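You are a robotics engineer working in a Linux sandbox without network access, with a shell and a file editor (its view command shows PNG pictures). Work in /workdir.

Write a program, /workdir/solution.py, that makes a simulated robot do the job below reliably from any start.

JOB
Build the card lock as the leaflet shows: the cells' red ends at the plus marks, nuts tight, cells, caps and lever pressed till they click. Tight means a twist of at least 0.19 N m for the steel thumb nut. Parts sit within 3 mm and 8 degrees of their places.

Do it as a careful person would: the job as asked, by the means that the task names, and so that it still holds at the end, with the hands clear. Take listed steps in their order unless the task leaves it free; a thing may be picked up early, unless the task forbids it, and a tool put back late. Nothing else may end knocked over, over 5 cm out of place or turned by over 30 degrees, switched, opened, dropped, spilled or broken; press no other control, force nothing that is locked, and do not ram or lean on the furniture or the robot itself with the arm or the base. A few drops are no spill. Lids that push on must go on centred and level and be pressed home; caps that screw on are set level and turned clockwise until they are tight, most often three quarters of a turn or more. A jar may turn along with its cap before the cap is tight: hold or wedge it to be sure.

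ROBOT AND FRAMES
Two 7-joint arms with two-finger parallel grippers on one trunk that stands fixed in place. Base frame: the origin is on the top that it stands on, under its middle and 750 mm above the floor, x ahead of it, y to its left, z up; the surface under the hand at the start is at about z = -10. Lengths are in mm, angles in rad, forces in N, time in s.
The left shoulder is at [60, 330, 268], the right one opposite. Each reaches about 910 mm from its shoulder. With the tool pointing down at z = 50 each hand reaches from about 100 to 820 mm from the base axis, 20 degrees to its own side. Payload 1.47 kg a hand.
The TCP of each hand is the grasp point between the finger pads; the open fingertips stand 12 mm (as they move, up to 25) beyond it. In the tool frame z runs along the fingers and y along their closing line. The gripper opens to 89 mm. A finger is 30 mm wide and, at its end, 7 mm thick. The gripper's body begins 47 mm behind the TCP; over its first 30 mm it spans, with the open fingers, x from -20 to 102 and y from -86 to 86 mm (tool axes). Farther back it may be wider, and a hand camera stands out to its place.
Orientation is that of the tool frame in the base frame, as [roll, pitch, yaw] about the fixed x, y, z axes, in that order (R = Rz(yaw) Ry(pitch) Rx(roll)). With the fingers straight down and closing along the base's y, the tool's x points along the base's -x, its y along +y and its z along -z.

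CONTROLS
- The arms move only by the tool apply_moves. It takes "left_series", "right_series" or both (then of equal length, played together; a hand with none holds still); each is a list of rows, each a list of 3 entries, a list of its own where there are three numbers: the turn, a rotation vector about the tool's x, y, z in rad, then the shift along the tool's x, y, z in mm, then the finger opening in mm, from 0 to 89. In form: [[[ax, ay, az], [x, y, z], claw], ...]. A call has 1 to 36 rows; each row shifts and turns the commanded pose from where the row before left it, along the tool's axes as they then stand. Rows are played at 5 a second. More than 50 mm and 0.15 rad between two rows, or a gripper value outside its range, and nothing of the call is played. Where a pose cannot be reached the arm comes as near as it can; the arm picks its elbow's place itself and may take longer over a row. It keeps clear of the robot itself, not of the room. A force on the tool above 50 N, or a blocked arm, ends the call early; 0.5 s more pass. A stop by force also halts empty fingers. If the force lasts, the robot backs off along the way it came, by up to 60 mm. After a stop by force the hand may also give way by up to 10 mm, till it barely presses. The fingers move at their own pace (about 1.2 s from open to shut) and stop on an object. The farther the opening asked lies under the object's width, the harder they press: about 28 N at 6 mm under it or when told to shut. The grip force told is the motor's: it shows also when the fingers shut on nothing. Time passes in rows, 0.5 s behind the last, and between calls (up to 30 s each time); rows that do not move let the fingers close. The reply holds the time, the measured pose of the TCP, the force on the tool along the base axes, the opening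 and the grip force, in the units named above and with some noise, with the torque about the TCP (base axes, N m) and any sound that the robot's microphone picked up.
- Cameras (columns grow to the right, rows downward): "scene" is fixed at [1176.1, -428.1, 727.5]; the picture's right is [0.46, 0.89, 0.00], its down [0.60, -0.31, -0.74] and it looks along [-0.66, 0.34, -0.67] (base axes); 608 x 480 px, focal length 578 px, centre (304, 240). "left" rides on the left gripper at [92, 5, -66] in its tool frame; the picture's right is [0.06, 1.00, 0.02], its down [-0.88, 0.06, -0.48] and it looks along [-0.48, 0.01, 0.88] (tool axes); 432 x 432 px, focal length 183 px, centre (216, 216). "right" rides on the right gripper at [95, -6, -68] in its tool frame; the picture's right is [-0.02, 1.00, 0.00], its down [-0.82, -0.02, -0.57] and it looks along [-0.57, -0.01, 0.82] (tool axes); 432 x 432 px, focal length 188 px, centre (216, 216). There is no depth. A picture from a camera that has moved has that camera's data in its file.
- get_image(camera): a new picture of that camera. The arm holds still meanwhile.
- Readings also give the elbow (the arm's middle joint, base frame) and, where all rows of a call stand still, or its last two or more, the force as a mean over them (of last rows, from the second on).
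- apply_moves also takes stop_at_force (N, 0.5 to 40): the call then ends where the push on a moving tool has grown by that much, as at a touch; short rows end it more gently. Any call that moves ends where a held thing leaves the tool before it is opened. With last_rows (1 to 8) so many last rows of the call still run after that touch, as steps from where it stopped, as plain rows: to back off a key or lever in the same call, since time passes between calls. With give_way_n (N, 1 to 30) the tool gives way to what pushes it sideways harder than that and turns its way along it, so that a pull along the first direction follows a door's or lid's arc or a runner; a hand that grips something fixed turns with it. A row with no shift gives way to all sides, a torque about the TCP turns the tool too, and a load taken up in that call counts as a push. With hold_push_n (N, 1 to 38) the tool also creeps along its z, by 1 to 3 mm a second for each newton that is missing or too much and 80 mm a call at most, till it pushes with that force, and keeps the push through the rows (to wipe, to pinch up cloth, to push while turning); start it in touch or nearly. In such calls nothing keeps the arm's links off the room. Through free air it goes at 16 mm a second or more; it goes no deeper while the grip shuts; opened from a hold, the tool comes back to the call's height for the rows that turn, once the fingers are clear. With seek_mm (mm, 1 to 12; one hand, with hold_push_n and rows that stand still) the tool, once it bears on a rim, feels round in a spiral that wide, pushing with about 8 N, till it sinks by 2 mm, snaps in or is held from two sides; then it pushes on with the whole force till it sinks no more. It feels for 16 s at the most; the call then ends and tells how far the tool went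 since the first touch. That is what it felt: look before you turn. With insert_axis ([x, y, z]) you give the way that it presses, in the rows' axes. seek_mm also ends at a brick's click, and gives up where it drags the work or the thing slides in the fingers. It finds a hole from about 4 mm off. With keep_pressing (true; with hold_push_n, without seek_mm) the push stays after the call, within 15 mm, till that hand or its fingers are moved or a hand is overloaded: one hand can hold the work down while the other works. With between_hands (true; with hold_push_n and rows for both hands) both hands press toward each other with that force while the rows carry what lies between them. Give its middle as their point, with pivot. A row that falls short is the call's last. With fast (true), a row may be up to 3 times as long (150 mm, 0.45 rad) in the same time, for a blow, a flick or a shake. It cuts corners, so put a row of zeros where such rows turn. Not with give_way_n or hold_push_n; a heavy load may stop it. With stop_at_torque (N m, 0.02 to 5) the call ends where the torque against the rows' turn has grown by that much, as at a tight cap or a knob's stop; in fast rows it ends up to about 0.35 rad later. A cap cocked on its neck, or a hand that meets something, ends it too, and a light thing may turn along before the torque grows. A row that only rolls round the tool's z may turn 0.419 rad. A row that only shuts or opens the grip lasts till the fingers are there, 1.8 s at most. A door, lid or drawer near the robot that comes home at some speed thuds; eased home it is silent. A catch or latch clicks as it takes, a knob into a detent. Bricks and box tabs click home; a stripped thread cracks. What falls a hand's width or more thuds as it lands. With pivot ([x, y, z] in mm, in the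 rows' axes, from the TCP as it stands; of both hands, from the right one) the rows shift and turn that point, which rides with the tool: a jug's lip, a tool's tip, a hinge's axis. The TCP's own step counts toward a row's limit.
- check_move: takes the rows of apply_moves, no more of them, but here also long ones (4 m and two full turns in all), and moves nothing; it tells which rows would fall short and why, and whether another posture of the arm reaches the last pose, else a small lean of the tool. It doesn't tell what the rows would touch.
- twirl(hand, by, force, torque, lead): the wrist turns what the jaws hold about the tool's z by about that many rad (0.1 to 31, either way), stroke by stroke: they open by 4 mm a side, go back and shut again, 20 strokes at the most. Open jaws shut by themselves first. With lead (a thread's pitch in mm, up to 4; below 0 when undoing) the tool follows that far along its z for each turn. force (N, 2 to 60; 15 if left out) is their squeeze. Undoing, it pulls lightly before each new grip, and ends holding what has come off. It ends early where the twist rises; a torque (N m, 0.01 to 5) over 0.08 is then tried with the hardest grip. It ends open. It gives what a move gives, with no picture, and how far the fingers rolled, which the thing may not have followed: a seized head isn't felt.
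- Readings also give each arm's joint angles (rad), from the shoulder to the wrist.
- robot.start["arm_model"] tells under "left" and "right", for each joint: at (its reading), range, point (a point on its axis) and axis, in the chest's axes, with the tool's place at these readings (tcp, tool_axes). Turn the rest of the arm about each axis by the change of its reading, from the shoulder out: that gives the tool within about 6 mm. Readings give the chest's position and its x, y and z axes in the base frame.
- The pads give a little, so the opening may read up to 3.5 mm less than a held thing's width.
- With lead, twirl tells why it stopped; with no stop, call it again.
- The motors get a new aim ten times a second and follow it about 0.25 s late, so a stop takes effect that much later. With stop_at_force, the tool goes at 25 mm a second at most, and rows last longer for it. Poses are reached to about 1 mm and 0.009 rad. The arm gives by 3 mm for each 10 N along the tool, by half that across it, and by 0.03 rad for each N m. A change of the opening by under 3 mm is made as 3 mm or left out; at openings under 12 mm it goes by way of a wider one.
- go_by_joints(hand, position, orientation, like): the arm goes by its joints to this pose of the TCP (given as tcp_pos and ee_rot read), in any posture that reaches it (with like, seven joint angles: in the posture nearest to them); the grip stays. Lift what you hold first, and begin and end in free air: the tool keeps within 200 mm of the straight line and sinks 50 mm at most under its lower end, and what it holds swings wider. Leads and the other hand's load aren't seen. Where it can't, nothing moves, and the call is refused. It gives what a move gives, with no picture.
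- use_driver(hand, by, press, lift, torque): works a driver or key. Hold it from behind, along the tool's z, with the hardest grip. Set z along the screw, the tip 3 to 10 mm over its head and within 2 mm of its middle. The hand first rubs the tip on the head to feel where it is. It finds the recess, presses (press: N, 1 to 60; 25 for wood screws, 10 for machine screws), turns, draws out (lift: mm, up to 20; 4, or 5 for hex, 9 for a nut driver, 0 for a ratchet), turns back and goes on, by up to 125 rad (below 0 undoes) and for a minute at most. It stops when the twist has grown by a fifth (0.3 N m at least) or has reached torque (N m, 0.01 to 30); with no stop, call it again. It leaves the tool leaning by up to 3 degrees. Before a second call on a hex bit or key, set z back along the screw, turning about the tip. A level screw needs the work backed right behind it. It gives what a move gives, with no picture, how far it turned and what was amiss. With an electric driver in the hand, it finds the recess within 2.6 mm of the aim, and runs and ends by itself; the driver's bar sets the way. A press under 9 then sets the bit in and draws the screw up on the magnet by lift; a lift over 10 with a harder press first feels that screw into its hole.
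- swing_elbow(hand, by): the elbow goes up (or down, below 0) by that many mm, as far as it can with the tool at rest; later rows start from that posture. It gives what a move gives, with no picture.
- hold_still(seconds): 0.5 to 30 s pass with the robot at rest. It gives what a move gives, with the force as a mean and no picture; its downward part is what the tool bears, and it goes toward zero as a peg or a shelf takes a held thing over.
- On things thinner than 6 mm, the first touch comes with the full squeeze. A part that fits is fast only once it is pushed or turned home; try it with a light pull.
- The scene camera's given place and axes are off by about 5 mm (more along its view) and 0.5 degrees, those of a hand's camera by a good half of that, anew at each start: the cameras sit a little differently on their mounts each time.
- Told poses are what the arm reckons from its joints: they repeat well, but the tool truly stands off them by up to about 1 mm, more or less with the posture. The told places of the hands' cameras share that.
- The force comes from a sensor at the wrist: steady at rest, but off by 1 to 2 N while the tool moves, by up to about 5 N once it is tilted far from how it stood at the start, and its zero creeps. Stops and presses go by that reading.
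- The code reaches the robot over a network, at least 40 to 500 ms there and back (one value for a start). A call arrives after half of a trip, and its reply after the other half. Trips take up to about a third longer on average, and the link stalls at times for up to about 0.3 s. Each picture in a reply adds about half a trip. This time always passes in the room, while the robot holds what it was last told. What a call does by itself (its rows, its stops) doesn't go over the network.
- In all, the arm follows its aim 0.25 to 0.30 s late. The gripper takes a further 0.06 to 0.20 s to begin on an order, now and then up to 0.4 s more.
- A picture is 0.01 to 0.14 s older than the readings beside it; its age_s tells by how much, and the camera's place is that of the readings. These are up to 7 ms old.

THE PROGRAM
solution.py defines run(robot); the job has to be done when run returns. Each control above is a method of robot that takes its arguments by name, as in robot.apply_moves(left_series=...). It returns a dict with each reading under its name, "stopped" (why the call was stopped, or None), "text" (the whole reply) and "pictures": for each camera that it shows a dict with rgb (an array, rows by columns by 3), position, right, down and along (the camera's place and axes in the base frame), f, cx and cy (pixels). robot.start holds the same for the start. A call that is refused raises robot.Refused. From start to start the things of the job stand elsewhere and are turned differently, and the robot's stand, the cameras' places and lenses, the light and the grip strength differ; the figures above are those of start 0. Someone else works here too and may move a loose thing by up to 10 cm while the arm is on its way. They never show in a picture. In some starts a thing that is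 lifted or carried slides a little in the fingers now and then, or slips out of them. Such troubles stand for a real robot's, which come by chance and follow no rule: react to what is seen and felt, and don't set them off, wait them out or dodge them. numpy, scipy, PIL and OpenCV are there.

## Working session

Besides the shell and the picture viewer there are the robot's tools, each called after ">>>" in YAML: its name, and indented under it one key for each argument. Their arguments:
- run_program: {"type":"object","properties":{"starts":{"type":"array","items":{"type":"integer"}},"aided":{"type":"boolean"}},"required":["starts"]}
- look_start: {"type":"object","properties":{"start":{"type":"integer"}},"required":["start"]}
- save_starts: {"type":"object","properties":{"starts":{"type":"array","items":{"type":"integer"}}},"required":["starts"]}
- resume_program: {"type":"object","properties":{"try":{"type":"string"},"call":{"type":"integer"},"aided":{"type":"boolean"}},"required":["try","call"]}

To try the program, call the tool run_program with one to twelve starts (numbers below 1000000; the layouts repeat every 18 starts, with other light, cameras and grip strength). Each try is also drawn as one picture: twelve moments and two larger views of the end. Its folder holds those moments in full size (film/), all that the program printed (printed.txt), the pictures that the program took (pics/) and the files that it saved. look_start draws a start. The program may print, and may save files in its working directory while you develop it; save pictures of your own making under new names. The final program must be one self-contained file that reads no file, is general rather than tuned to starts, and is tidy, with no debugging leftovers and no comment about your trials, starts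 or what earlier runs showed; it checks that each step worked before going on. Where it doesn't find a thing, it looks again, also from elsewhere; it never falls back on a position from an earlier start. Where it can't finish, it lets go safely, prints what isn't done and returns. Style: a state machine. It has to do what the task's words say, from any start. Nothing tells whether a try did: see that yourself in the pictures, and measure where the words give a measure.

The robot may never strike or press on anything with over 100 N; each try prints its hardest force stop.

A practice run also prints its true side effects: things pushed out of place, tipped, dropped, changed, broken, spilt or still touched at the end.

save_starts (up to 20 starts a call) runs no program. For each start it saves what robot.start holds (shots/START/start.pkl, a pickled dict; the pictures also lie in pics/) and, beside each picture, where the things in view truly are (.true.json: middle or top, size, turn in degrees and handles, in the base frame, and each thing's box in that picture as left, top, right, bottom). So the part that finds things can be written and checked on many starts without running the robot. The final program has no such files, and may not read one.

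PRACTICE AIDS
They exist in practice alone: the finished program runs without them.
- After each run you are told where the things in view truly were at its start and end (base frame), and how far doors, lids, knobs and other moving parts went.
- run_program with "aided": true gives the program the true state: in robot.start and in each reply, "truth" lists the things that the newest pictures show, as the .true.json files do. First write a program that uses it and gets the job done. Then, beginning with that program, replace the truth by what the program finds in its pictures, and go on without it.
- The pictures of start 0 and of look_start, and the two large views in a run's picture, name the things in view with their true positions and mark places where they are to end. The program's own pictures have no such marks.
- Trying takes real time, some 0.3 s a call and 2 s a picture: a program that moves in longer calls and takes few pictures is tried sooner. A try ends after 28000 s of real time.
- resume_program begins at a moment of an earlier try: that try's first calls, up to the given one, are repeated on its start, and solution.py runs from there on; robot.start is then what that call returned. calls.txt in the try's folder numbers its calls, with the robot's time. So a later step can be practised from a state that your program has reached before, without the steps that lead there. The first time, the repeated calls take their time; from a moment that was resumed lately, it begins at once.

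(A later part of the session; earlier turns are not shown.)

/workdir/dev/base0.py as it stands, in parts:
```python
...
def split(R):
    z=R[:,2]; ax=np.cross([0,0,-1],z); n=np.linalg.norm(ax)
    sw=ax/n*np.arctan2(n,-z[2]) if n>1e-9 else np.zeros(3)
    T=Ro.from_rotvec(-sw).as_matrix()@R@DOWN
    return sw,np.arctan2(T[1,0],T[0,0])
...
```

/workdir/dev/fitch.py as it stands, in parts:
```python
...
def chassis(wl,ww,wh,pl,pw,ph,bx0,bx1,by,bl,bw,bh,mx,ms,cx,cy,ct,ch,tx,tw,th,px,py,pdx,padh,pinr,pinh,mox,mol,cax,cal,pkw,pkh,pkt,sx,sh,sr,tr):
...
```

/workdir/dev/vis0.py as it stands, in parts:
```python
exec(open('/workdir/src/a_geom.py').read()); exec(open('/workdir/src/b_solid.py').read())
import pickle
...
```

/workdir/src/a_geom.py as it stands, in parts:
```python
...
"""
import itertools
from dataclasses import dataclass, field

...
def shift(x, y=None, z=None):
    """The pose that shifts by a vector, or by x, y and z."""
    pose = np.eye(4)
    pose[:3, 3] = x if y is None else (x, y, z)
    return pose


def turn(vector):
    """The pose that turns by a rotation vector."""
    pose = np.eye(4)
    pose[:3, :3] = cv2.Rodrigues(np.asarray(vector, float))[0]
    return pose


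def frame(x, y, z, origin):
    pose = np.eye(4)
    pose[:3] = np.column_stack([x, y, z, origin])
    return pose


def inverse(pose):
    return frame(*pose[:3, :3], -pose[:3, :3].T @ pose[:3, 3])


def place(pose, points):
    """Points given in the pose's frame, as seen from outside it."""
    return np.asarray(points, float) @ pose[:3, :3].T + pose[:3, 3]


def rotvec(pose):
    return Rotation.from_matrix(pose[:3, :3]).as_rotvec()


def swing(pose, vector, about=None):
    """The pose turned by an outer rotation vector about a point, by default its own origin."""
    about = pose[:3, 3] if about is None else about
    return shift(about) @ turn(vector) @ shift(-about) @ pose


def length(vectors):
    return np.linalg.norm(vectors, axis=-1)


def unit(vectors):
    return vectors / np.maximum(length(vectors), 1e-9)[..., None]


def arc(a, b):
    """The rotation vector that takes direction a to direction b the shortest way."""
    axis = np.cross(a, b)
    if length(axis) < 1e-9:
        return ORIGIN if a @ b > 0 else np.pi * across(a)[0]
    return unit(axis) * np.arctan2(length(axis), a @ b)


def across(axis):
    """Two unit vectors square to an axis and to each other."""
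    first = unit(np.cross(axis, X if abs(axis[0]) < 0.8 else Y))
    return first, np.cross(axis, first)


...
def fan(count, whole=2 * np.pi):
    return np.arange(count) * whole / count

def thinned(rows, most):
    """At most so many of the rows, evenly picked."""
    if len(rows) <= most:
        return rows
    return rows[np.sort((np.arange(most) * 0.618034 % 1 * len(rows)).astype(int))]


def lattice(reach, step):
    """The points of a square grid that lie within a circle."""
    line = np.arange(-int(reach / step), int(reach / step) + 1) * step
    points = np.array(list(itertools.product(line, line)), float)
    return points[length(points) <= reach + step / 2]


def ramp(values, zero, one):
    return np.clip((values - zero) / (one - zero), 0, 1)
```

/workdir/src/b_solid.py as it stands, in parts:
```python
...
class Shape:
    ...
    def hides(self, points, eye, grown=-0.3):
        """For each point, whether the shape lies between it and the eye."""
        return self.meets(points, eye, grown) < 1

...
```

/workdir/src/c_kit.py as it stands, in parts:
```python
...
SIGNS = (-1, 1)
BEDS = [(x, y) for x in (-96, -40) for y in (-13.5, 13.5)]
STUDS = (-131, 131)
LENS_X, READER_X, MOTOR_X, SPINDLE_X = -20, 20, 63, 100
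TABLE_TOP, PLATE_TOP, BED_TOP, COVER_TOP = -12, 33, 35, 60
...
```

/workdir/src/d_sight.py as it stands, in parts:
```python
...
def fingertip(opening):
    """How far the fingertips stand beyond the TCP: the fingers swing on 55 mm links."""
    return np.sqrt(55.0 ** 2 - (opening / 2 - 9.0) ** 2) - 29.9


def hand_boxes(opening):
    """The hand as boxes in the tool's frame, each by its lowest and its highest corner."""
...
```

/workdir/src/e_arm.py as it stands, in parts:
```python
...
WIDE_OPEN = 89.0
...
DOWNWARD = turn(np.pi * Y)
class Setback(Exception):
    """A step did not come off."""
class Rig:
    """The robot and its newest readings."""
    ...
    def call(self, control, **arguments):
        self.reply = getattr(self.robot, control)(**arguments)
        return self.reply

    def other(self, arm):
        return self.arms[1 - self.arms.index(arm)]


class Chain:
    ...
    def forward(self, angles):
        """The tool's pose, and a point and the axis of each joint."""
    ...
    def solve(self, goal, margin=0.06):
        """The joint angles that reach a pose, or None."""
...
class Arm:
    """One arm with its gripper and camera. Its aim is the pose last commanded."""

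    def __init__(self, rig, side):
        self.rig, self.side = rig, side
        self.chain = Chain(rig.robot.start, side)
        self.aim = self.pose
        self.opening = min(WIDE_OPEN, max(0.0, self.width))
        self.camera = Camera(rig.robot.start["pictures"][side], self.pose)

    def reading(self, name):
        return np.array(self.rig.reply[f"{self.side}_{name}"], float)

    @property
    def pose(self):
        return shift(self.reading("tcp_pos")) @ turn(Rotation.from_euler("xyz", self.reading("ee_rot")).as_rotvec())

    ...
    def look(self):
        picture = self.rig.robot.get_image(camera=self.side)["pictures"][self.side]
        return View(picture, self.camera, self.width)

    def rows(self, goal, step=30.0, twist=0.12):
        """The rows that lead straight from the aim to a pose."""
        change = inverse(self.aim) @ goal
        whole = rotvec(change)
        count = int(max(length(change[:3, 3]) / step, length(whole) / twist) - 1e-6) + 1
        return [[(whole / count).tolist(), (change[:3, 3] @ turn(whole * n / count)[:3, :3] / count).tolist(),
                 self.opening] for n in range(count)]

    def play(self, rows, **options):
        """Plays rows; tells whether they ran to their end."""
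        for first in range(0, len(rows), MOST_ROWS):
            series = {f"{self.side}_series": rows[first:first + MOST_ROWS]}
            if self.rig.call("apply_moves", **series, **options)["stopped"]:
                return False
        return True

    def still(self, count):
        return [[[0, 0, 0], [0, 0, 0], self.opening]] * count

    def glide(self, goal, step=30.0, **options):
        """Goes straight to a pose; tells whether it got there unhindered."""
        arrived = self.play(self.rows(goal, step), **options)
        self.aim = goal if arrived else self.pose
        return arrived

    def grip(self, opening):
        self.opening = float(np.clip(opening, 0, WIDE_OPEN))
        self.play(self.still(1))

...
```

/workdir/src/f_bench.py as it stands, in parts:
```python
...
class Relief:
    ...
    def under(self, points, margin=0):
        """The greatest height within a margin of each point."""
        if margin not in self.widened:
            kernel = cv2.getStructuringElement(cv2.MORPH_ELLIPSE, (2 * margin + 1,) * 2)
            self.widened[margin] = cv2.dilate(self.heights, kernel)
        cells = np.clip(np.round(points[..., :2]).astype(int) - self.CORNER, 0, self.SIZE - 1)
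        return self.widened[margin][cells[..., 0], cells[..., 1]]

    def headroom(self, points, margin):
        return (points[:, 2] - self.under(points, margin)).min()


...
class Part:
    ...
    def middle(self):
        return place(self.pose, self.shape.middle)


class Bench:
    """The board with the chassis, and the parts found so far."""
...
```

```bash
cd /workdir && cat >> src/c_kit.py <<'E'
# How many turns about its own z leave a part as it was.
TWINS = {"cell": 1, "circuit": 2, "motor": 2, "cassette": 4, "spindle": 4, "cover": 1, "nut": 16, "cap": 16,
         "lens": 16, "lever": 1}

# Where a part may be pinched: a point between the pads, the closing axis, and the width there.
PINCHES = {
    "cell": [((0, 0, 0), Y, 14.6)],
    "circuit": [((0, 0, 10), X, 23.2), ((0, 0, 10), Y, 23.2)],
    "motor": [((0, 0, 10), X, 15.9), ((0, 0, 10), Y, 35.7)],
    "cassette": [((0, 0, 10), Y, 35.7)],
    "spindle": [((0, 0, 40), Y, 7.8)],
    "cover": [((0, 0, 18), Y, 58)],
    "nut": [((0, 0, 10.5), Y, 25.8)],
    "cap": [((0, 0, 8), Y, 39.8)],
    "lens": [((0, 0, 8), Y, 16)],
    "lever": [((0, 0, 30), X, 24), ((0, 0, 0), Y, 24), ((0, -32, 35.6), X, 18), ((0, -32, 35.6), Z, 18)],
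}


@dataclass(eq=False)
class Step:
    """A part and its seat in the chassis. The hand may let go of it so far short of the seat."""
    kind: str
    seat: tuple
    fastening: str = None
    short: float = 0


LEAFLET = [*[Step("cell", (x, y, 42.2), "click", 4.5) for x, y in BEDS],
           Step("circuit", (READER_X, 0, 34.8)),
           Step("motor", (MOTOR_X, 0, PLATE_TOP)),
           Step("cassette", (SPINDLE_X, 0, PLATE_TOP)),
           Step("spindle", (SPINDLE_X, 0, 34)),
           Step("cover", (0, 0, 30)),
           *[Step("nut", (x, 0, COVER_TOP), "thread") for x in STUDS],
           Step("cap", (READER_X, 0, 56.5), "click"),
           Step("lens", (LENS_X, 0, 56.7), "click"),
           Step("lever", (SPINDLE_X, 0, COVER_TOP), "click", 12)]


E
cat > src/g_pilot.py <<'E'
# ---------------------------------------------------------------------------
# Ways among the things
# ---------------------------------------------------------------------------

BERTH = 20
ATTITUDES = [turn(yaw * Z) @ DOWNWARD @ turn(lean) for yaw in fan(12) for lean in np.c_[lattice(0.6, 0.3), np.zeros(21)]]


def surface(low, high, step):
    lines = [np.linspace(a, b, int((b - a) / step) + 2) for a, b in zip(low, high)]
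    points = np.stack(np.meshgrid(*lines), -1).reshape(-1, 3)
    return points[((points == low) | (points == high)).any(1)]


@functools.lru_cache
def hand_points(opening):
    """Points on the fingers' ends, and on the rest of the hand."""
    boxes = hand_boxes(opening)
    ends = boxes[:, 1, 2] > -20 + fingertip(opening)
    return (np.vstack([surface(*corner, 3.5) for corner in boxes[ends]]),
            np.vstack([surface(*corner, 11) for corner in boxes[~ends]]))


def clearance(relief, tool, opening, margin=1):
    """How far the hand could sink before it touches anything."""
    fingers, rest = hand_points(round(opening))
    return min(relief.headroom(place(tool, fingers), margin), relief.headroom(place(tool, rest), 8) - 5)


def tilt(tool):
    return np.arccos(np.clip(-tool[2, 2], -1, 1))


def raised(pose, level):
    return shift(max(0.0, level - pose[2, 3]) * Z) @ pose


def bearing(azimuth, slant):
    return np.array([np.cos(azimuth) * np.sin(slant), np.sin(azimuth) * np.sin(slant), np.cos(slant)])


class Pilot:
    """Takes the hands from place to place, one at a time, while the other waits aside."""

    def __init__(self, rig, bench):
        self.rig, self.bench = rig, bench

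    def nearest_arms(self, point):
        return sorted(self.rig.arms, key=lambda arm: length(arm.chain.shoulder - point) + 100 * arm.parked)

    def posture(self, arm, tool):
        """The joint angles for a pose, or None if it is out of reach or too near a shoulder."""
        angles = arm.chain.solve(tool)
        if angles is not None:
            wrist = arm.chain.forward(angles)[1][6]
            if all(length((wrist - each.chain.shoulder)[:2]) > 170 for each in self.rig.arms):
                return angles
        return None

    def travel(self, arm, goal):
        """Goes up as far as is needed, across by the joints, and down; tells whether there was a way."""
        if arm.parked:
            self.park(self.rig.other(arm))
        relief = self.bench.relief(but=arm.load)
        body = np.vstack(hand_points(round(arm.width)))[::2]
        if arm.load:
            body = np.vstack([body, place(arm.hold, thinned(arm.load.shape.hull, 400))])
        for level in np.arange(min(arm.aim[2, 3], goal[2, 3]), 400, 20):
            start, end = raised(arm.aim, level), raised(goal, level)
            if min(relief.headroom(place(tool, body), BERTH) for tool in (start, end)) < 12:
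                continue
            first, last = arm.chain.solve(start, 0), self.posture(arm, end)
            if last is None:
                continue
            first = arm.reading("joint angles") if first is None else first
            way = np.linspace(first, last, int(np.abs(last - first).max() / 0.05) + 2)
            if all(relief.headroom(place(arm.chain.forward(angles)[0], body), BERTH) > 10 for angles in way):
                arm.shift_to(start)
                if not arm.jump(end, last):
                    return False
                arm.parked = False
                arm.shift_to(goal)
                return True
        return False

    def park(self, arm):
        if not arm.parked:
            side = np.sign(arm.chain.shoulder[1])
            rest = shift(arm.chain.shoulder + (230, side * 210, 50)) @ turn((np.pi + 0.7 * side) * Z) @ DOWNWARD
            if not self.travel(arm, rest):
                raise Setback(f"the {arm.side} hand finds no way aside")
            arm.parked = True

    def watch(self, arms, target, direction, distance):
        """A view of a point from a direction, or None if no hand gets there."""
        relief = self.bench.relief()
        body = np.vstack(hand_points(WIDE_OPEN))
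        for farther, arm in itertools.product((0, 30, 70), arms):
            eye, mount = target + (distance + farther) * direction, arm.camera.mount
            options = []
            for attitude in ATTITUDES:
                tool = shift(eye) @ attitude @ shift(-mount[:3, 3])
                seen = place(inverse(tool @ mount), target)
                off_centre = length(seen[:2] / max(seen[2], 1) + (0, 0.25))
                if off_centre < 0.6 and relief.headroom(place(tool, body), BERTH) > 14:
                    options.append((off_centre + tilt(tool) + 0.4 * length(rotvec(inverse(arm.aim) @ tool)), tool))
            options = (tool for _, tool in sorted(options, key=lambda option: option[0]))
            for tool in itertools.islice((tool for tool in options if self.posture(arm, tool) is not None), 3):
                if self.travel(arm, tool):
                    arm.grip(WIDE_OPEN)
                    return arm.look()
        return None

    def circle(self, arms, target, distance, screens=(), count=3):
        """Views of a point from several sides."""
        heading = np.arctan2(arms[0].aim[1, 0], arms[0].aim[0, 0])
        views = []
        for azimuth, slant in ((1.7, 0.5), (-1.7, 0.5), (0, 0.6), (3.1, 0.4), (0.9, 0.6), (-0.9, 0.6), (0, 0)):
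            direction = bearing(heading + azimuth, slant)
            ray = np.array([target + 8 * Z, target + distance * direction])
            rays = [(shape, place(inverse(pose), ray)) for shape, pose in screens]
            if len(views) < count and not any(shape.hides(ray[:1], ray[1])[0] for shape, ray in rays):
                views += filter(None, [self.watch(arms, target, direction, distance)])
        return views


# ---------------------------------------------------------------------------
# Grasps
# ---------------------------------------------------------------------------

MOST_TILT = 1.1
DEPTHS = np.arange(-6, 8.1, 0.5)


@dataclass
class Grasp:
    """A way to take a part: the twin of its pose that is meant, the tool's pose in that, and where it is to go."""
    cost: float
    arm: Arm
    twin: np.ndarray
    tool: np.ndarray
    width: float
    opening: float
    goal: np.ndarray


def twins(kind):
    return [turn(yaw * Z) for yaw in fan(TWINS[kind])]


def bite_costs(shape, jaws, width):
    """For each depth of the fingertips beyond the jaws' frame, the cost of how little they hold."""
    points = place(inverse(jaws), shape.hull)
    proud = np.abs(points[:, 1]) - width / 2
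    inside = np.minimum(15 - np.abs(points[:, :1]), DEPTHS - points[:, 2:])
    bites = inside[np.abs(proud) < 0.02 * width ** 0.5 + 0.1].max(0)
    fouls = (inside[proud > 1] > -1).any(0) | (points[:, 2].min() < DEPTHS - 60)
    return np.where((bites > 2.4) & ~fouls, 3 / np.maximum(bites, 1), np.inf)


class GraspPlanner:
    """Finds grasps with which a hand can take a part and also bring it to one of some poses."""

    def __init__(self, pilot, part):
        self.pilot, self.part = pilot, part
        self.relief = pilot.bench.relief(but=part)

    def deepest(self, jaws, width, opening, margin):
        """The greatest depth of the fingertips at which the hand is clear, open or shut."""
        def blocked(depth):
            tool = jaws @ shift((depth - fingertip(width)) * Z)
            return min(clearance(self.relief, tool, gap, margin) for gap in (width + 2 * margin, opening)) < 1

        count = bisect.bisect(DEPTHS, False, key=blocked)
        return DEPTHS[count - 1] if count and not any(map(blocked, (-15, -30))) else -np.inf

    def strain(self, arm, jaws):
        """The cost of the posture that an arm needs there and on its way out."""
        cost = 0.0
        for tool in (jaws @ shift(-20 * Z), jaws @ shift(-60 * Z), shift(60 * Z) @ jaws @ shift(-20 * Z)):
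            angles = self.pilot.posture(arm, tool)
            if angles is None:
                return np.inf
            cost = max(cost, 0.2 * (angles[3] - 1.8) ** 2 + ramp(abs(angles[6]), 2.6, 3) + ramp(angles[3], 2.6, 2.9))
        return cost

    def options(self, frames, width, openings):
        """For each arm and depth, the cheapest of the jaws' frames, as (cost, number, opening)."""
        best = {arm: [(np.inf, 0, 0)] * len(DEPTHS) for arm in self.pilot.rig.arms}
        for number, jaws in enumerate(frames):
            body = place(jaws @ shift(-20 * Z), hand_points(round(width))[1])
            if tilt(jaws) > MOST_TILT or self.relief.headroom(body, BERTH) < -90:
                continue
            limits = [(self.deepest(jaws, width, width + gap, margin), width + gap, cost) for gap, margin, cost in openings]
            for arm in best if max(limits)[0] > -np.inf else ():
                strain = self.strain(arm, jaws) + 2 * tilt(jaws)
                for limit, opening, cost in limits:
                    best[arm] = [min(old, (strain + cost, number, opening)) if depth <= limit else old
                                 for depth, old in zip(DEPTHS, best[arm])]
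        return best

    def grasps(self, goals, short=0):
        """The grasps, the cheapest first."""
        part, scale = self.part, self.part.shape.scale
        starts = [part.pose @ twin for twin in twins(part.kind)]
        ends = [shift(short * Z) @ goal for goal in goals]
        ways = []
        for (point, axis, width), sign, pitch in itertools.product(PINCHES[part.kind], SIGNS[len(starts) > 1:], fan(40)):
            along = place(turn(pitch * axis), across(axis)[0])
            jaws = frame(np.cross(sign * axis, along), sign * axis, along, np.multiply(point, scale))
            tilts = [min(tilt(pose @ jaws) for pose in poses) for poses in (starts, ends)]
            if max(tilts) < MOST_TILT:
                ways.append((2 * tilts[0] + 3 * tilts[1], jaws, width * scale))
        found = []
        for least, jaws, width in sorted(ways, key=lambda way: way[0]):
            if len(found) > 3 and least + 0.3 > min(grasp.cost for grasp in found):
                break
            bites = bite_costs(part.shape, jaws, width)
            if bites.min() == np.inf:
                continue
            picks = self.options([pose @ jaws for pose in starts], width, ((18, 3, 0), (10, 2, 0.3), (6, 1, 0.9)))
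            if all(min(costs)[0] == np.inf for costs in picks.values()):
                continue
            puts = self.options([pose @ jaws for pose in ends], width, ((8, 1, 0),))
            for arm in picks:
                costs = [bite + pick[0] + 1.5 * put[0] for bite, pick, put in zip(bites, picks[arm], puts[arm])]
                n = np.argmin(costs)
                if costs[n] < np.inf:
                    tool = jaws @ shift((DEPTHS[n] - fingertip(width)) * Z)
                    _, twin, opening = picks[arm][n]
                    found.append(Grasp(costs[n], arm, twins(part.kind)[twin], tool, width, opening, goals[puts[arm][n][1]]))
        return sorted(found, key=lambda grasp: grasp.cost)


E
python - <<'E'
s=open('/workdir/src/a_geom.py').read()
s=s.replace('import itertools\n','import bisect\nimport functools\nimport itertools\n')
open('/workdir/src/a_geom.py','w').write(s)
s=open('/workdir/src/e_arm.py').read()
a=s.index('    def grip(self, opening):')
s=s[:a]+'''    def shift_to(self, goal, step=30.0):
        """Goes straight to a pose through free air."""
        if not np.allclose(goal, self.aim, atol=1e-3) and not self.glide(goal, step):
            raise Setback(f"the {self.side} hand was stopped: {self.rig.reply['stopped']}")

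    def reaches(self, goal):
        series = {f"{self.side}_series": self.rows(goal)}
        return "fall short" not in self.rig.robot.check_move(**series)["text"]

    def grip(self, opening):
        opening = float(np.clip(opening, 0, WIDE_OPEN))
        if abs(opening - self.opening) > 1:
            self.opening = opening
            self.play(self.still(1))

    def jump(self, goal, angles):
        """Goes to a pose by the joints; tells whether there was a way."""
        orientation = Rotation.from_matrix(goal[:3, :3]).as_euler("xyz")
        try:
            reply = self.rig.call("go_by_joints", hand=self.side, position=goal[:3, 3].tolist(),
                                  orientation=orientation.tolist(), like=angles.tolist())
        except self.rig.robot.Refused:
            return False
        self.aim = self.pose if reply["stopped"] else goal
        if reply["stopped"]:
            raise Setback(f"the {self.side} hand was stopped: {reply['stopped']}")
        return True


'''
s=s.replace('''self.pose)

    def reading''','''self.pose)
        self.parked = False
        self.load = self.hold = None

    def reading''')
s=s.replace('''Its aim is the pose last commanded."""''','''

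    Its aim is the pose last commanded; its hold is the pose of its load in the tool's frame.
    """''').replace('camera. \n','camera.\n')
open('/workdir/src/e_arm.py','w').write(s)
s=open('/workdir/src/f_bench.py').read()
s=s.replace('cv2.getStructuringElement(cv2.MORPH_ELLIPSE,','cv2.getStructuringElement(cv2.MORPH_ELLIPSE if margin < 5 else cv2.MORPH_RECT,')
open('/workdir/src/f_bench.py','w').write(s)
E
cat > dev/tgrasp.py <<'E'
exec(open('/workdir/dev/lib.py').read())
REF=pickle.load(open('dev/ref10.pkl','rb'));CAL=pickle.load(open('/workdir/dev/cal10.pkl','rb'))
class R: pass
for n in map(int,sys.argv[1:]):
    r=R(); r.start=pickle.load(open(f'shots/{n}/start.pkl','rb')); rig=Rig(r)
    C,s,_=CAL[n]; B=Bench(C,s,[(60,330),(60,-330),(0,0)]); B.parts=[Part(k,B.shapes[k],T) for k,T in REF[n]]; P=Pilot(rig,B); out=f'{n}:'
    for st in LEAFLET:
        p=[p for p in B.parts if p.kind==st.kind and not p.built_in][0]; t=time.time()
        if p.kind=='cell': p.pose=swing(p.pose,arc(p.pose[:3,1],unit(np.cross(Z,p.pose[:3,0]))))
        seat=C@shift(np.multiply(st.seat,s))
        G=GraspPlanner(P,p).grasps([seat@t for t in twins(p.kind)],st.short)
        if G:
            g=G[0]
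            if g.cost>1.5 or time.time()-t>4: out+=f' |{p.kind} {g.arm.side[0]} c{g.cost:.1f} t{np.degrees(tilt(p.pose@g.twin@g.tool)):.0f}/{np.degrees(tilt(g.goal@g.tool)):.0f} tip{place(g.tool,[0,0,fingertip(g.width)]).round()} o{g.opening-g.width:.0f} {time.time()-t:.0f}s'
        else: out+=f' |{p.kind} NONE {p.middle.round()} {time.time()-t:.0f}s'
        p.pose=seat; p.built_in=True
    print(out,flush=True)
E
export OMP_NUM_THREADS=1; (python dev/tgrasp.py 0 1 3 4 5 6 > /tmp/a.txt 2>&1 &  python dev/tgrasp.py 7 8 11 13 15 17 > /tmp/b.txt 2>&1; wait); cat /tmp/a.txt /tmp/b.txt
```

```text
0: |circuit r c3.8 t36/36 tip[ 1.  0. 12.] o18 1s |spindle l c3.5 t36/36 tip[-4.  0. 33.] o18 1s |lever NONE [862. -81.  12.] 0s
1: |cell l c1.8 t9/9 tip[-0.  0. -1.] o18 0s |nut l c1.6 t0/0 tip[0. 0. 2.] o18 1s |cap NONE [179. 308.  10.] 0s |lever l c4.9 t45/45 tip[0. 0. 0.] o18 0s
3: |cell NONE [447. 179.  16.] 0s |cell r c2.0 t9/9 tip[0. 0. 0.] o18 0s |cap NONE [163. 277.   6.] 0s |lens NONE [185. 186.   6.] 2s |lever NONE [ 238. -270.   21.] 0s
4: |cell l c1.7 t0/0 tip[ 0.  0. -2.] o18 0s |cell NONE [418. 266.  15.] 0s |cell l c2.0 t0/0 tip[ 0.  0. -3.] o18 0s |cell NONE [381. 268.  15.] 0s |nut l c2.6 t23/9 tip[0. 0. 9.] o18 3s |cap r c2.8 t18/18 tip[-0.  0.  9.] o18 2s |lens NONE [112. 207.   5.] 1s |lever NONE [ 140. -217.   14.] 0s
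5: |cell NONE [453. 255.  16.] 0s |cell NONE [395. 246.  16.] 0s |lens NONE [167. 287.   5.] 0s |lever NONE [ 257. -208.   19.] 0s
6: |lever NONE [ 244. -258.   13.] 0s
7: |lever NONE [ 213. -243.   14.] 0s
8: |cell NONE [483. 181.  11.] 0s |cell NONE [444. 195.  11.] 0s |cap r c1.5 t9/9 tip[-0.  0.  7.] o18 1s |lever NONE [ 192. -260.   11.] 0s
11: |cell l c2.0 t0/0 tip[ 0.  0. -4.] o18 0s |cell l c1.5 t0/0 tip[ 0.  0. -4.] o18 0s |cell l c2.4 t0/0 tip[ 0.  0. -4.] o18 0s |cell l c1.8 t0/0 tip[ 0.  0. -3.] o18 0s |cassette l c3.3 t18/18 tip[-0.  0. 11.] o18 0s |nut l c3.0 t9/9 tip[-0.  0. 11.] o18 2s |lens NONE [150. 202.  -1.] 1s |lever NONE [ 201. -144.   14.] 0s
13: |cell NONE [451. 195.  17.] 0s |cell NONE [412. 189.  17.] 0s |nut NONE [359. 324.  11.] 1s |lever NONE [ 289. -270.   20.] 0s
15: |cell NONE [464. 254.  15.] 0s |cell NONE [406. 241.  14.] 0s |cassette r c2.9 t17/27 tip[-2.  0. 13.] o10 0s |lens r c1.6 t9/9 tip[0. 0. 6.] o18 2s |lever NONE [ 231. -181.   18.] 0s
17: |cell NONE [498. 163.   9.] 0s |cell NONE [441. 167.   9.] 0s
```

```bash
cd /workdir && python - <<'E'
s=open('src/c_kit.py').read()
a=s.index('# Where a part may be pinched'); b=s.index('@dataclass(eq=False)\nclass Step')
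s=s[:a]+'''# Where a part may be pinched: the middle and size of the box between the pads' contacts, and the closing axis.
PINCHES = {
    "cell": [((0, 0, 0), (30, 14.6, 0), Y)],
    "circuit": [((0, 0, 10), (23.2, 23.2, 12), axis) for axis in (X, Y)],
    "motor": [((0, 0, 10), (15.9, 35.7, 12), axis) for axis in (X, Y)],
    "cassette": [((0, 0, 10), (35.7, 35.7, 12), Y)],
    "spindle": [((0, 0, 40), (7.8, 7.8, 24), Y)],
    "cover": [((0, 0, 18), (40, 58, 24), Y)],
    "nut": [((0, 0, 10.5), (0, 25.8, 9), Y)],
    "cap": [((0, 0, 7.6), (0, 39.8, 8.2), Y)],
    "lens": [((0, 0, 7.4), (0, 16, 8.1), Y)],
    "lever": [((0, 0, 30), (24, 0, 30), X), ((0, 0, 11), (0, 24, 22), Y),
              ((0, -32, 35.6), (18, 30, 0), X), ((0, -32, 35.6), (0, 30, 18), Z)],
}


'''+s[b:]
open('src/c_kit.py','w').write(s)
s=open('src/g_pilot.py').read()
a=s.index('        angles = arm.chain.solve(tool)\n'); b=s.index('    def travel')
s=s[:a]+'''        wrist = place(tool, -247 * Z)
        if min(length((wrist - each.chain.shoulder)[:2]) for each in self.rig.arms) < 195:
            return None
        return arm.chain.solve(tool) if length(wrist - arm.chain.shoulder) < 730 else None

'''+s[b:]
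a=s.index('def bite_costs'); b=s.index('class GraspPlanner')
s=s[:a]+'''def pinch(shape, middle, size, closing, pitch):
    """The jaws' frame on a shape, and for each depth of the fingertips the cost of how little they hold."""
    along = place(turn(pitch * closing), across(closing)[0])
    middle, size = np.multiply(middle, shape.scale), np.multiply(size, shape.scale)
    jaws = frame(np.cross(closing, along), closing, along, middle)
    hull, contacts = (place(inverse(jaws), points) for points in (shape.hull, middle + surface(-size / 2, size / 2, 2)))
    proud = hull[np.abs(hull[:, 1]) > abs(size @ closing) / 2 + 1]

    def inside(points, aside):
        return np.minimum(15 - np.abs(points[:, :1] - aside), DEPTHS - points[:, 2:])

    aside = min(sorted(range(-9, 10), key=abs), key=lambda aside: (inside(proud, aside)[:, DEPTHS <= 0] > -1.5).any())
    bites = inside(contacts, aside).max(0) * (inside(proud, aside) < -1.5).all(0)
    return jaws @ shift(aside * X), np.where(bites > 2.4, 3 / np.clip(bites, 1, 14), np.inf)


'''+s[b:]
a=s.index('        for (point, axis, width), sign'); b=s.index('            picks = self.options')
s=s[:a]+'''        for (middle, size, axis), sign, pitch in itertools.product(PINCHES[part.kind], SIGNS[len(starts) > 1:], fan(40)):
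            jaws, bites = pinch(part.shape, middle, size, sign * axis, pitch)
            tilts = [min(tilt(pose @ jaws) for pose in poses) for poses in (starts, ends)]
            if max(tilts) < MOST_TILT and bites.min() < np.inf:
                ways.append((2 * tilts[0] + 3 * tilts[1] + bites.min(), jaws, bites, axis @ size * scale))
        found = []
        for least, jaws, bites, width in sorted(ways, key=lambda way: way[0]):
            if len(found) > 3 and least > min(grasp.cost for grasp in found):
                break
'''+s[b:]
s=s.replace("((8, 1, 0),))","((10, 1, 0), (4, 1, 0.1)))")
s=s.replace('''                    _, twin, opening = picks[arm][n]
                    found.append(Grasp(costs[n], arm, twins(part.kind)[twin], tool, width, opening, goals[puts[arm][n][1]]))''','''                    (_, twin, opening), (_, goal, release) = picks[arm][n], puts[arm][n]
                    found.append(Grasp(costs[n], arm, twins(part.kind)[twin], tool, width, opening, release, goals[goal]))''')
s=s.replace("    opening: float\n","    opening: float\n    release: float\n")
open('src/g_pilot.py','w').write(s)
E
export OMP_NUM_THREADS=1; (python dev/tgrasp.py 0 1 3 4 5 6 > /tmp/a.txt 2>&1 &  python dev/tgrasp.py 7 8 11 13 15 17 > /tmp/b.txt 2>&1; wait); cat /tmp/a.txt /tmp/b.txt
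```

```text
0: |circuit r c3.8 t36/36 tip[-3.  0. 13.] o18 0s |spindle l c3.5 t36/36 tip[-4.  0. 34.] o18 0s |lever NONE [862. -81.  12.] 0s
1: |nut l c1.6 t0/0 tip[0. 0. 2.] o18 1s |cap NONE [179. 308.  10.] 0s |lever r c5.2 t36/54 tip[-2.  0.  2.] o18 0s
3: |cap NONE [163. 277.   6.] 1s |lens NONE [185. 186.   6.] 1s |lever r c5.5 t38/54 tip[-1.  0.  3.] o18 0s
4: |cell l c2.1 t0/0 tip[-0.  0. -2.] o18 0s |cell r c1.9 t9/9 tip[ 0.  0. -1.] o18 0s |nut l c2.6 t23/9 tip[0. 0. 9.] o18 2s |cap NONE [197. 371.  15.] 1s |lens NONE [112. 207.   5.] 1s |lever NONE [ 140. -217.   14.] 0s
5: |cell l c1.7 t0/0 tip[ 0.  0. -3.] o18 0s |lens NONE [167. 287.   5.] 0s |lever NONE [ 257. -208.   19.] 0s
6: |lever NONE [ 244. -258.   13.] 0s
7: |lever NONE [ 213. -243.   14.] 0s
8: |cap r c1.6 t9/9 tip[-0.  0.  7.] o18 1s |lever NONE [ 192. -260.   11.] 0s
11: |cell l c2.2 t0/0 tip[-0.  0. -4.] o18 0s |cell l c1.9 t0/0 tip[-0.  0. -4.] o18 0s |cell l c2.6 t0/0 tip[-0.  0. -4.] o18 0s |cell r c2.2 t9/9 tip[ 0.  0. -1.] o18 0s |cassette l c3.3 t18/18 tip[-0.  0. 11.] o18 0s |nut l c3.1 t9/9 tip[-0.  0. 11.] o18 1s |lens NONE [150. 202.  -1.] 1s |lever NONE [ 201. -144.   14.] 0s
13: |nut NONE [359. 324.  11.] 1s |lever NONE [ 289. -270.   20.] 0s
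15: |cassette r c2.8 t17/27 tip[-2.  0. 13.] o10 0s |lens r c1.7 t9/9 tip[0. 0. 7.] o18 1s |lever NONE [ 231. -181.   18.] 0s
17:
```

```bash
cd /workdir && cat > dev/tg2.py <<'E'
exec(open('/workdir/dev/lib.py').read())
REF=pickle.load(open('dev/ref10.pkl','rb'));CAL=pickle.load(open('/workdir/dev/cal10.pkl','rb'))
class R: pass
for a in sys.argv[1:]:
    n,k=a.split(':');n=int(n)
    r=R(); r.start=pickle.load(open(f'shots/{n}/start.pkl','rb')); rig=Rig(r)
    C,s,_=CAL[n]; B=Bench(C,s,[(60,330),(60,-330),(0,0)]); B.parts=[Part(kk,B.shapes[kk],T) for kk,T in REF[n] if kk==k]; P=Pilot(rig,B)
    p=B.parts[0]; G=GraspPlanner(P,p); print(a,p.pose[:3,3],'axes',p.pose[:3,1],p.pose[:3,2],'ground',B.ground.under(p.middle),B.fixed.under(p.middle,20))
    for (m,sz,ax),sg,pi in itertools.product(PINCHES[k],SIGNS[TWINS[k]>1:],fan(40)):
        J,b=pinch(p.shape,m,sz,sg*ax,pi); w=ax@sz*s; o=''
        if b.min()==np.inf: continue
        for t in twins(k):
            j=p.pose@t@J
            if tilt(j)>MOST_TILT: continue
            o+=' '+('B' if G.relief.headroom(place(j@shift(-20*Z),hand_points(round(w))[1]),BERTH)<-90 else '')+f'{max(-9,G.deepest(j,w,w+6,1)):.0f}'+''.join(x.side[0] for x in rig.arms if G.strain(x,j)<9)
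        if o: print(m,sg*ax,f'{np.degrees(pi):.0f} need {DEPTHS[b<99].min()}',o)
E
export OMP_NUM_THREADS=1; python dev/tg2.py 1:cap 3:lens 0:lever; grep -v "^$" runs/011_start7/printed.txt | cut -c1-200
```

```text
1:cap [181.15 308.17   3.53] axes [-0.82 -0.5  -0.28] [-0.33  0.    0.94] ground -1.5302637 10.435128
(0, 0, 7.6) [0. 1. 0.] 0 need -1.5  B-9 B-9 B-9 B-9 B-9 B-9 B-9 B-9 B-9 B-9 B-9 B-9 B-9 B-9 B-9 B-9
(0, 0, 7.6) [0. 1. 0.] 9 need -1.5  B-9 B-9 B-9 B-9 B-9 B-9 B-9 B-9 B-9 B-9 B-9 B-9 B-9 B-9 B-9 B-9
(0, 0, 7.6) [0. 1. 0.] 18 need -1.0  B-9 B-9 B-9 B-9 B-9 B-9 B-9 B-9 B-9 B-9 B-9 B-9 B-9 B-9 B-9 B-9
(0, 0, 7.6) [0. 1. 0.] 27 need -1.0  B-9 B-9 B-9 B-9 B-9 B-9 B-9 B-9 B-9 B-9 B-9 B-9 B-9 B-9 B-9 B-9
(0, 0, 7.6) [0. 1. 0.] 36 need -0.5  B-9 B-9 B-9 B-9 B-9 B-9 B-9 B-9 B-9r B-9r B-9r B-9 B-9 B-9 B-9 B-9
(0, 0, 7.6) [0. 1. 0.] 45 need 0.0  B-9 B-9 B-9 B-9 B-9r B-9r B-9r B-9r B-9r B-9r B-9 B-9 B-9 B-9
(0, 0, 7.6) [0. 1. 0.] 54 need 0.0  B-9lr B-9lr B-9lr B-9r B-9r B-9 B-9 B-9 B-9 B-9l
(0, 0, 7.6) [0. 1. 0.] 63 need 1.0  B-9lr B-9lr -9r -9r -9 -9 B-9 B-9l
(0, 0, 7.6) [0. 1. 0.] 72 need 1.5  -9lr -9r -9 -9 -9l
(0, 0, 7.6) [0. 1. 0.] 81 need 2.0  -9r -9
(0, 0, 7.6) [0. 1. 0.] 279 need 2.0  -9lr -9l
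(0, 0, 7.6) [0. 1. 0.] 288 need 1.5  -9lr -9lr -9l -9l -9l
(0, 0, 7.6) [0. 1. 0.] 297 need 1.0  -9lr -9lr -9lr -9l -9l -9l B-9l -9lr
(0, 0, 7.6) [0. 1. 0.] 306 need 0.0  -9lr -9lr -9lr -9l -9l -9l B-9l B-9l B-9lr B-9lr
(0, 0, 7.6) [0. 1. 0.] 315 need 0.0  -9lr -4lr -9lr -9lr -5l -6 B-9 B-9 B-9 B-9 B-9 B-9 B-9lr B-9lr
(0, 0, 7.6) [0. 1. 0.] 324 need -0.5  -4r -2r -4r -9 -2 B-2 B-9 B-9 B-9 B-9 B-9 B-9 B-9 B-9 B-9 B-9
(0, 0, 7.6) [0. 1. 0.] 333 need -1.0  B-1 B0 -1 -2 B0 B-9 B-9 B-9 B-9 B-9 B-9 B-9 B-9 B-9 B-9 B-9
(0, 0, 7.6) [0. 1. 0.] 342 need -1.0  B-9 B-9 B-9 B-9 B-9 B-9 B-9 B-9 B-9 B-9 B-9 B-9 B-9 B-9 B-9 B-9
(0, 0, 7.6) [0. 1. 0.] 351 need -1.5  B-9 B-9 B-9 B-9 B-9 B-9 B-9 B-9 B-9 B-9 B-9 B-9 B-9 B-9 B-9 B-9
3:lens [184.52 186.41  -0.94] axes [-0.91  0.41 -0.  ] [0. 0. 1.] ground -1.0741605 10.429348
(0, 0, 7.4) [0. 1. 0.] 0 need -1.0  -6 -6 -6 -6 -6 -6 -6 -6 -6 -6 B-6 B-6 -6 -6 -6 -6
(0, 0, 7.4) [0. 1. 0.] 9 need -1.0  -9 -9 -9 -6 -4 -4 -4 -5r -9r -9r -9lr -9r -9lr -9r -9r -9
(0, 0, 7.4) [0. 1. 0.] 18 need -1.0  -9 -9 B-9 -6 B-3 -2 -2 -4r -9lr -9lr -9lr -9r -9lr -9lr -9lr -9r
(0, 0, 7.4) [0. 1. 0.] 27 need -1.0  -9 -9 B-9 B-9 B-9 -1 -1 -4lr -9l -9l -9r -9r -9lr -9lr -9lr -9lr
(0, 0, 7.4) [0. 1. 0.] 36 need -0.5  -9 -9 B-9 B-9 B-9 -4 -4r -4lr -9lr -9lr -9r -9r -9r -9lr -9lr -9lr
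(0, 0, 7.4) [0. 1. 0.] 45 need 0.0  -9 -9 B-9 B-9 B-9 -9 -9lr -9lr B-9lr -9lr -9r -9r -9r -9lr -9lr -9l
(0, 0, 7.4) [0. 1. 0.] 54 need 0.5  -9 -9 B-9 B-9 B-9 -9 B-9r B-9lr B-9lr -9r -9r -9r -9r -9r -9lr -9l
(0, 0, 7.4) [0. 1. 0.] 63 need 1.0  -9 -9 B-9 B-9 B-9 -9 B-9r B-9r B-9r -9 -9r -9r -9r -9r -9 -9
(0, 0, 7.4) [0. 1. 0.] 297 need 1.0  B-9lr -9lr -9lr -9lr -9lr -9lr -9l -9l -9l B-9 B-9 B-9 B-9 -9 B-9lr B-9lr
(0, 0, 7.4) [0. 1. 0.] 306 need 0.5  B-9lr -9lr -9lr -9lr -9lr -9lr -9lr -9l -9l -9 B-9 B-9 B-9 -9 B-9lr B-9lr
(0, 0, 7.4) [0. 1. 0.] 315 need 0.0  B-9lr -9lr -9lr -9lr -9lr -9lr -9lr -9l -9 -9 B-9 B-9 B-9 -9 -9lr -9lr
(0, 0, 7.4) [0. 1. 0.] 324 need -0.5  -9l -9lr -9lr -9lr -9lr -9lr -9lr -9lr -9 -9 B-9 B-9 B-9 -4 -4r -4lr
(0, 0, 7.4) [0. 1. 0.] 333 need -1.0  -9l -9l -9lr -9lr -9lr -9lr -9lr -9lr -9 -9 B-9 B-9 B-9 -1 -1 -4lr
(0, 0, 7.4) [0. 1. 0.] 342 need -1.0  -9lr -9lr -9lr -9lr -9lr -9lr -9lr -9r -9 -9 B-9 B-9 B-9 -2 -2 -4r
(0, 0, 7.4) [0. 1. 0.] 351 need -1.0  -9r -9r -9lr -9lr -9lr -9r -9r -9 -9 -9 B-9 B-9 B-4 -4 -4 -5r
0:lever [854.18 -29.53  14.41] axes [-0.57  0.82  0.04] [-0.82 -0.57  0.  ] ground 1.9581614 28.4755
(0, 0, 11) [-0. -1. -0.] 36 need -6.0  -9
(0, 0, 11) [-0. -1. -0.] 45 need -5.0  -9
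(0, 0, 11) [-0. -1. -0.] 54 need -3.5  2
(0, 0, 11) [-0. -1. -0.] 63 need -2.5  4
(0, 0, 11) [-0. -1. -0.] 72 need -0.5  6
(0, 0, 11) [-0. -1. -0.] 81 need 1.0  8
(0, 0, 11) [-0. -1. -0.] 90 need 2.5  8
(0, 0, 11) [-0. -1. -0.] 99 need 1.5  8
(0, 0, 11) [-0. -1. -0.] 108 need 0.0  7
(0, 0, 11) [-0. -1. -0.] 117 need -1.5  6
(0, 0, 11) [-0. -1. -0.] 126 need -1.5  6r
(0, 0, 11) [-0. -1. -0.] 135 need -1.0  8r
(0, 0, 11) [0. 1. 0.] 45 need -1.0  -9r
(0, 0, 11) [0. 1. 0.] 54 need -1.5  6r
(0, 0, 11) [0. 1. 0.] 63 need -1.5  6
(0, 0, 11) [0. 1. 0.] 72 need 0.0  7
(0, 0, 11) [0. 1. 0.] 81 need 1.5  8
(0, 0, 11) [0. 1. 0.] 90 need 2.5  8
(0, 0, 11) [0. 1. 0.] 99 need 1.0  8
(0, 0, 11) [0. 1. 0.] 108 need -0.5  6
(0, 0, 11) [0. 1. 0.] 117 need -2.5  4
(0, 0, 11) [0. 1. 0.] 126 need -3.5  2
(0, 0, 11) [0. 1. 0.] 135 need -5.0  0
(0, 0, 11) [0. 1. 0.] 144 need -6.0  -3
(0, -32, 35.6) [-0. -0. -1.] 45 need -2.0  -9
(0, -32, 35.6) [-0. -0. -1.] 54 need -3.5  4
(0, -32, 35.6) [-0. -0. -1.] 63 need -3.0  4
(0, -32, 35.6) [-0. -0. -1.] 72 need -1.5  6
(0, -32, 35.6) [-0. -0. -1.] 81 need 1.0  8
(0, -32, 35.6) [-0. -0. -1.] 90 need 2.5  -4
(0, -32, 35.6) [-0. -0. -1.] 99 need 1.0  -9
(0, -32, 35.6) [-0. -0. -1.] 108 need -1.5  -9
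(0, -32, 35.6) [-0. -0. -1.] 117 need -3.0  -9
(0, -32, 35.6) [-0. -0. -1.] 126 need -6.0  -9
(0, -32, 35.6) [-0. -0. -1.] 135 need -6.0  -9
(0, -32, 35.6) [-0. -0. -1.] 144 need -6.0  -9
(0, -32, 35.6) [0. 0. 1.] 36 need -6.0  -9
(0, -32, 35.6) [0. 0. 1.] 45 need -6.0  -9
(0, -32, 35.6) [0. 0. 1.] 54 need -6.0  -9
(0, -32, 35.6) [0. 0. 1.] 63 need -3.0  -9
(0, -32, 35.6) [0. 0. 1.] 72 need -1.5  -9
(0, -32, 35.6) [0. 0. 1.] 81 need 1.0  -9
(0, -32, 35.6) [0. 0. 1.] 90 need 2.5  -4
(0, -32, 35.6) [0. 0. 1.] 99 need 1.0  8
(0, -32, 35.6) [0. 0. 1.] 108 need -1.5  6
(0, -32, 35.6) [0. 0. 1.] 117 need -3.0  4
(0, -32, 35.6) [0. 0. 1.] 126 need -3.5  4
(0, -32, 35.6) [0. 0. 1.] 135 need -2.0  6
left 0 3.1  185:ik 165:ik 145:ik 125:ik 105:ik
left 0 1.6  185:ik 165:ik 145:ik 125:ik 105:ik
left 0 -1.6  185:ik 165:ik 145:ik 125:ik 105:ik
left 0.2 3.1  185:JC2.91 165:JC2.97 145:JC3.02 125:JC3.07 105:ik
left 0.2 1.6  185:JC2.91 165:JC2.97 145:Jc3.02 125:Jc3.07 105:ik
left 0.2 -1.6  185:JC2.91 165:JC2.97 145:Jc3.02 125:Jc3.07 105:ik
left 0.4 3.1  185:JC2.71 165:JC2.77 145:JC2.83 125:JC2.89 105:JC2.95
left 0.4 1.6  185:JC2.71 165:JC2.77 145:JC2.83 125:Jc2.90 105:Jc2.95
left 0.4 -1.6  185:JC2.71 165:JC2.77 145:JC2.83 125:Jc2.89 105:Jc2.95
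left hand would fall short: row 1, 2 (row 1: the arm would meet the robot's body; short by 15.0 mm and 0.0 rad; no clear posture reaches the last pose from here)
right 0 3.1  185:jC1.50 165:jc1.49 145:jc1.47 125:jc1.46 105:jc1.44
right 0 1.6  185:ik 165:ik 145:ik 125:jc1.46 105:jc1.44
right 0 -1.6  185:jC1.50 165:jc1.49 145:jc1.47 125:jc1.46 105:jc1.43
right 0.2 3.1  185:JC1.50 165:JC1.51 145:jC1.51 125:jc1.50 105:jc1.50
right 0.2 1.6  185:JC1.50 165:ik 145:ik 125:ik 105:ik
right 0.2 -1.6  185:JC1.50 165:JC1.51 145:Jc1.51 125:jc1.50 105:jc1.49
right 0.4 3.1  185:JC1.47 165:JC1.49 145:JC1.50 125:JC1.51 105:JC1.51
right 0.4 1.6  185:JC1.47 165:JC1.49 145:JC1.50 125:Jc1.51 105:jc1.51
right 0.4 -1.6  185:JC1.47 165:JC1.49 145:JC1.50 125:Jc1.51 105:Jc1.51
right hand would fall short: row 1, 2 (row 1: the arm would meet the robot's body; short by 15.0 mm and 0.0 rad; no clear posture reaches the last pose from here)
```

```bash
cd /workdir && python - <<'E'
s=open('src/g_pilot.py').read()
a=s.index('def pinch('); b=s.index('class GraspPlanner')
s=s[:a]+'''@functools.lru_cache
def pinches(kind, shape):
    """Each way to pinch a part: the jaws' frame, the width, and for each depth of the fingertips
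    the cost of how little they hold."""
    ways = []
    for (middle, size, axis), sign, pitch in itertools.product(PINCHES[kind], SIGNS[TWINS[kind] > 1:], fan(40)):
        middle, size = np.multiply(middle, shape.scale), np.multiply(size, shape.scale)
        along = place(turn(pitch * axis), across(axis)[0])
        jaws = frame(np.cross(sign * axis, along), sign * axis, along, middle)
        hull, contacts = (place(inverse(jaws), each) for each in (shape.hull, middle + surface(-size / 2, size / 2, 2)))
        proud = hull[np.abs(hull[:, 1]) > size @ axis / 2 + 1]
        for aside in (0, 5, -5, 9, -9):
            bites, fouls = (np.minimum(15 - np.abs(each[:, :1] - aside), DEPTHS - each[:, 2:]).max(0, initial=-9)
                            for each in (contacts, proud))
            costs = np.where((bites > 2.4) & (fouls < -1.5), 3 / np.clip(bites, 1, 14) + abs(aside) / 15, np.inf)
            if costs.min() < np.inf:
                ways.append((jaws @ shift(aside * X), size @ axis, costs))
    return ways


'''+s[b:]
a=s.index('        for (middle, size, axis), sign, pitch in itertools.product(PINCHES[part.kind]'); b=s.index('        found = []\n        for least')
s=s[:a]+'''        for jaws, width, bites in pinches(part.kind, part.shape):
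            tilts = [min(tilt(pose @ jaws) for pose in poses) for poses in (starts, ends)]
            if max(tilts) < MOST_TILT:
                ways.append((2 * tilts[0] + 3 * tilts[1] + bites.min(), jaws, bites, width))
'''+s[b:]
s=s.replace("part, scale = self.part, self.part.shape.scale","part = self.part")
open('src/g_pilot.py','w').write(s)
E
export OMP_NUM_THREADS=1; (python dev/tgrasp.py 0 1 3 4 5 6 > /tmp/a.txt 2>&1 &  python dev/tgrasp.py 7 8 11 13 15 17 > /tmp/b.txt 2>&1; wait); cat /tmp/a.txt /tmp/b.txt
```

```text
0: |circuit r c3.8 t36/36 tip[ 2.  0. 12.] o18 1s |spindle l c3.2 t27/27 tip[ 2.  0. 31.] o18 1s |lever NONE [862. -81.  12.] 0s
1: |nut l c1.6 t0/0 tip[0. 0. 2.] o18 3s |cap NONE [179. 308.  10.] 2s |lever NONE [ 194. -190.   20.] 0s
3: |cap r c3.8 t27/27 tip[ 8.  0. 11.] o18 3s |lens r c1.9 t9/9 tip[-9.  0.  7.] o18 3s |lever NONE [ 238. -270.   21.] 0s
4: |cell l c2.1 t0/0 tip[ 0.  0. -2.] o18 1s |cell r c1.9 t9/9 tip[ 0.  0. -1.] o18 1s |nut l c2.6 t23/9 tip[0. 0. 9.] o18 9s |cap r c3.0 t18/18 tip[9. 0. 9.] o18 3s |lens r c2.9 t18/18 tip[5. 0. 9.] o18 2s |lever NONE [ 140. -217.   14.] 0s
5: |cell l c1.7 t0/0 tip[ 0.  0. -3.] o18 0s |lens r c3.9 t27/27 tip[ 8.  0. 11.] o18 2s |lever NONE [ 257. -208.   19.] 0s
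6: |lever NONE [ 244. -258.   13.] 0s
7: |lever NONE [ 213. -243.   14.] 0s
8: |lever NONE [ 192. -260.   11.] 0s
11: |cell l c2.2 t0/0 tip[ 0.  0. -4.] o18 1s |cell l c1.9 t0/0 tip[ 0.  0. -4.] o18 1s |cell l c2.6 t0/0 tip[ 0.  0. -4.] o18 1s |cell r c2.2 t9/9 tip[ 0.  0. -1.] o18 1s |cassette l c3.3 t18/18 tip[-0.  0. 11.] o18 1s |nut l c3.1 t9/9 tip[-0.  0. 11.] o18 7s |lens NONE [150. 202.  -1.] 4s |lever NONE [ 201. -144.   14.] 0s
13: |nut NONE [359. 324.  11.] 3s |lever NONE [ 289. -270.   20.] 0s
15: |cassette r c2.6 t14/18 tip[-10.   0.  11.] o18 0s |lens r c1.7 t9/9 tip[0. 0. 7.] o18 1s |lever NONE [ 231. -181.   18.] 0s
17:
```

```bash
cd /workdir && cat > dev/tg2.py <<'E'
exec(open('/workdir/dev/lib.py').read())
REF=pickle.load(open('dev/ref10.pkl','rb'));CAL=pickle.load(open('/workdir/dev/cal10.pkl','rb'))
class R: pass
ims=[]
for a in sys.argv[1:]:
    n,k,*seat=a.split(':');n=int(n)
    r=R(); r.start=pickle.load(open(f'shots/{n}/start.pkl','rb')); rig=Rig(r)
    C,s,_=CAL[n]; B=Bench(C,s,[(60,330),(60,-330),(0,0)]); B.parts=[Part(kk,B.shapes[kk],T) for kk,T in REF[n] if kk==k]; P=Pilot(rig,B)
    p=B.parts[0]
    if seat:
        B.parts=[Part(st.kind,B.shapes[st.kind],C@shift(np.multiply(st.seat,s))) for st in LEAFLET]; p=B.parts[-1]; p.pose=shift(12*Z)@p.pose
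    G=GraspPlanner(P,p); print(a,p.pose[:3,3],'axes',p.pose[:3,1],p.pose[:3,2],'chassis xy',place(inverse(C),p.middle)/s)
    for J,w,b in pinches(k,p.shape):
        o=''
        for t in twins(k):
            j=p.pose@t@J
            if tilt(j)>MOST_TILT or (seat and abs(J[1,1])<.9): continue
            d=G.deepest(j,w,w+6,1); arms=''.join(x.side[0] for x in rig.arms if G.strain(x,j)<9)
            if d>DEPTHS[b<99].min()-2 and arms: o+=' '+('B' if G.relief.headroom(place(j@shift(-20*Z),hand_points(round(w))[1]),BERTH)<-90 else '')+f'{d:.1f}'+arms
        if o: print(J[:3,3].round(1),J[:3,1],J[:3,2],f'need {DEPTHS[b<99].min()}',o)
E
export OMP_NUM_THREADS=1; python dev/tg2.py 1:cap 11:lens 1:lever:s
```

```text
1:cap [181.15 308.17   3.53] axes [-0.82 -0.5  -0.28] [-0.33  0.    0.94] chassis xy [-271.46 -224.58   -0.32]
[-5.3  0.  14.9] [0. 1. 0.] [-0.81  0.   -0.59] need 0.0  B7.0r
[ 5.3  0.  14.9] [0. 1. 0.] [ 0.81  0.   -0.59] need 0.0  -0.5l
[ 3.5  0.  11.1] [0. 1. 0.] [ 0.71  0.   -0.71] need 0.0  -1.5lr
[ 6.4  0.  13.9] [0. 1. 0.] [ 0.71  0.   -0.71] need 0.0  0.5lr 7.0lr 8.0lr
[0.  0.  7.6] [0. 1. 0.] [ 0.59  0.   -0.81] need -0.5  -2.0r
[ 4.   0.  10.5] [0. 1. 0.] [ 0.59  0.   -0.81] need -0.5  0.0r -2.0r
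11:lens [149.75 201.9   -7.74] axes [-0.42 -0.91 -0.  ] [ 0. -0.  1.] chassis xy [-118.98 -220.73   -4.24]
[-3.5  0.  10.8] [0. 1. 0.] [-0.71  0.   -0.71] need 0.0  -0.5lr
[-6.4  0.  13.6] [0. 1. 0.] [-0.71  0.   -0.71] need 0.0  0.5lr
[-5.3  0.  14.6] [0. 1. 0.] [-0.81  0.   -0.59] need 0.5  1.5r
[-4.1  0.  15.3] [0. 1. 0.] [-0.89  0.   -0.45] need 1.0  3.0r
1:lever:s [405.77 -60.36  82.26] axes [1.   0.01 0.  ] [0. 0. 1.] chassis xy [100.   -47.5   94.83]
[6.4 0.  4.6] [ 0. -1.  0.] [-0.71  0.   -0.71] need -1.0  1.5r
[-5.3  0.   3.7] [ 0. -1.  0.] [ 0.81  0.   -0.59] need 1.0  4.0lr
[-6.4  0.   4.6] [ 0. -1.  0.] [ 0.71  0.   -0.71] need -1.0  7.0lr
[6.4 0.  4.6] [0. 1. 0.] [-0.71  0.   -0.71] need -1.0  1.5r
```

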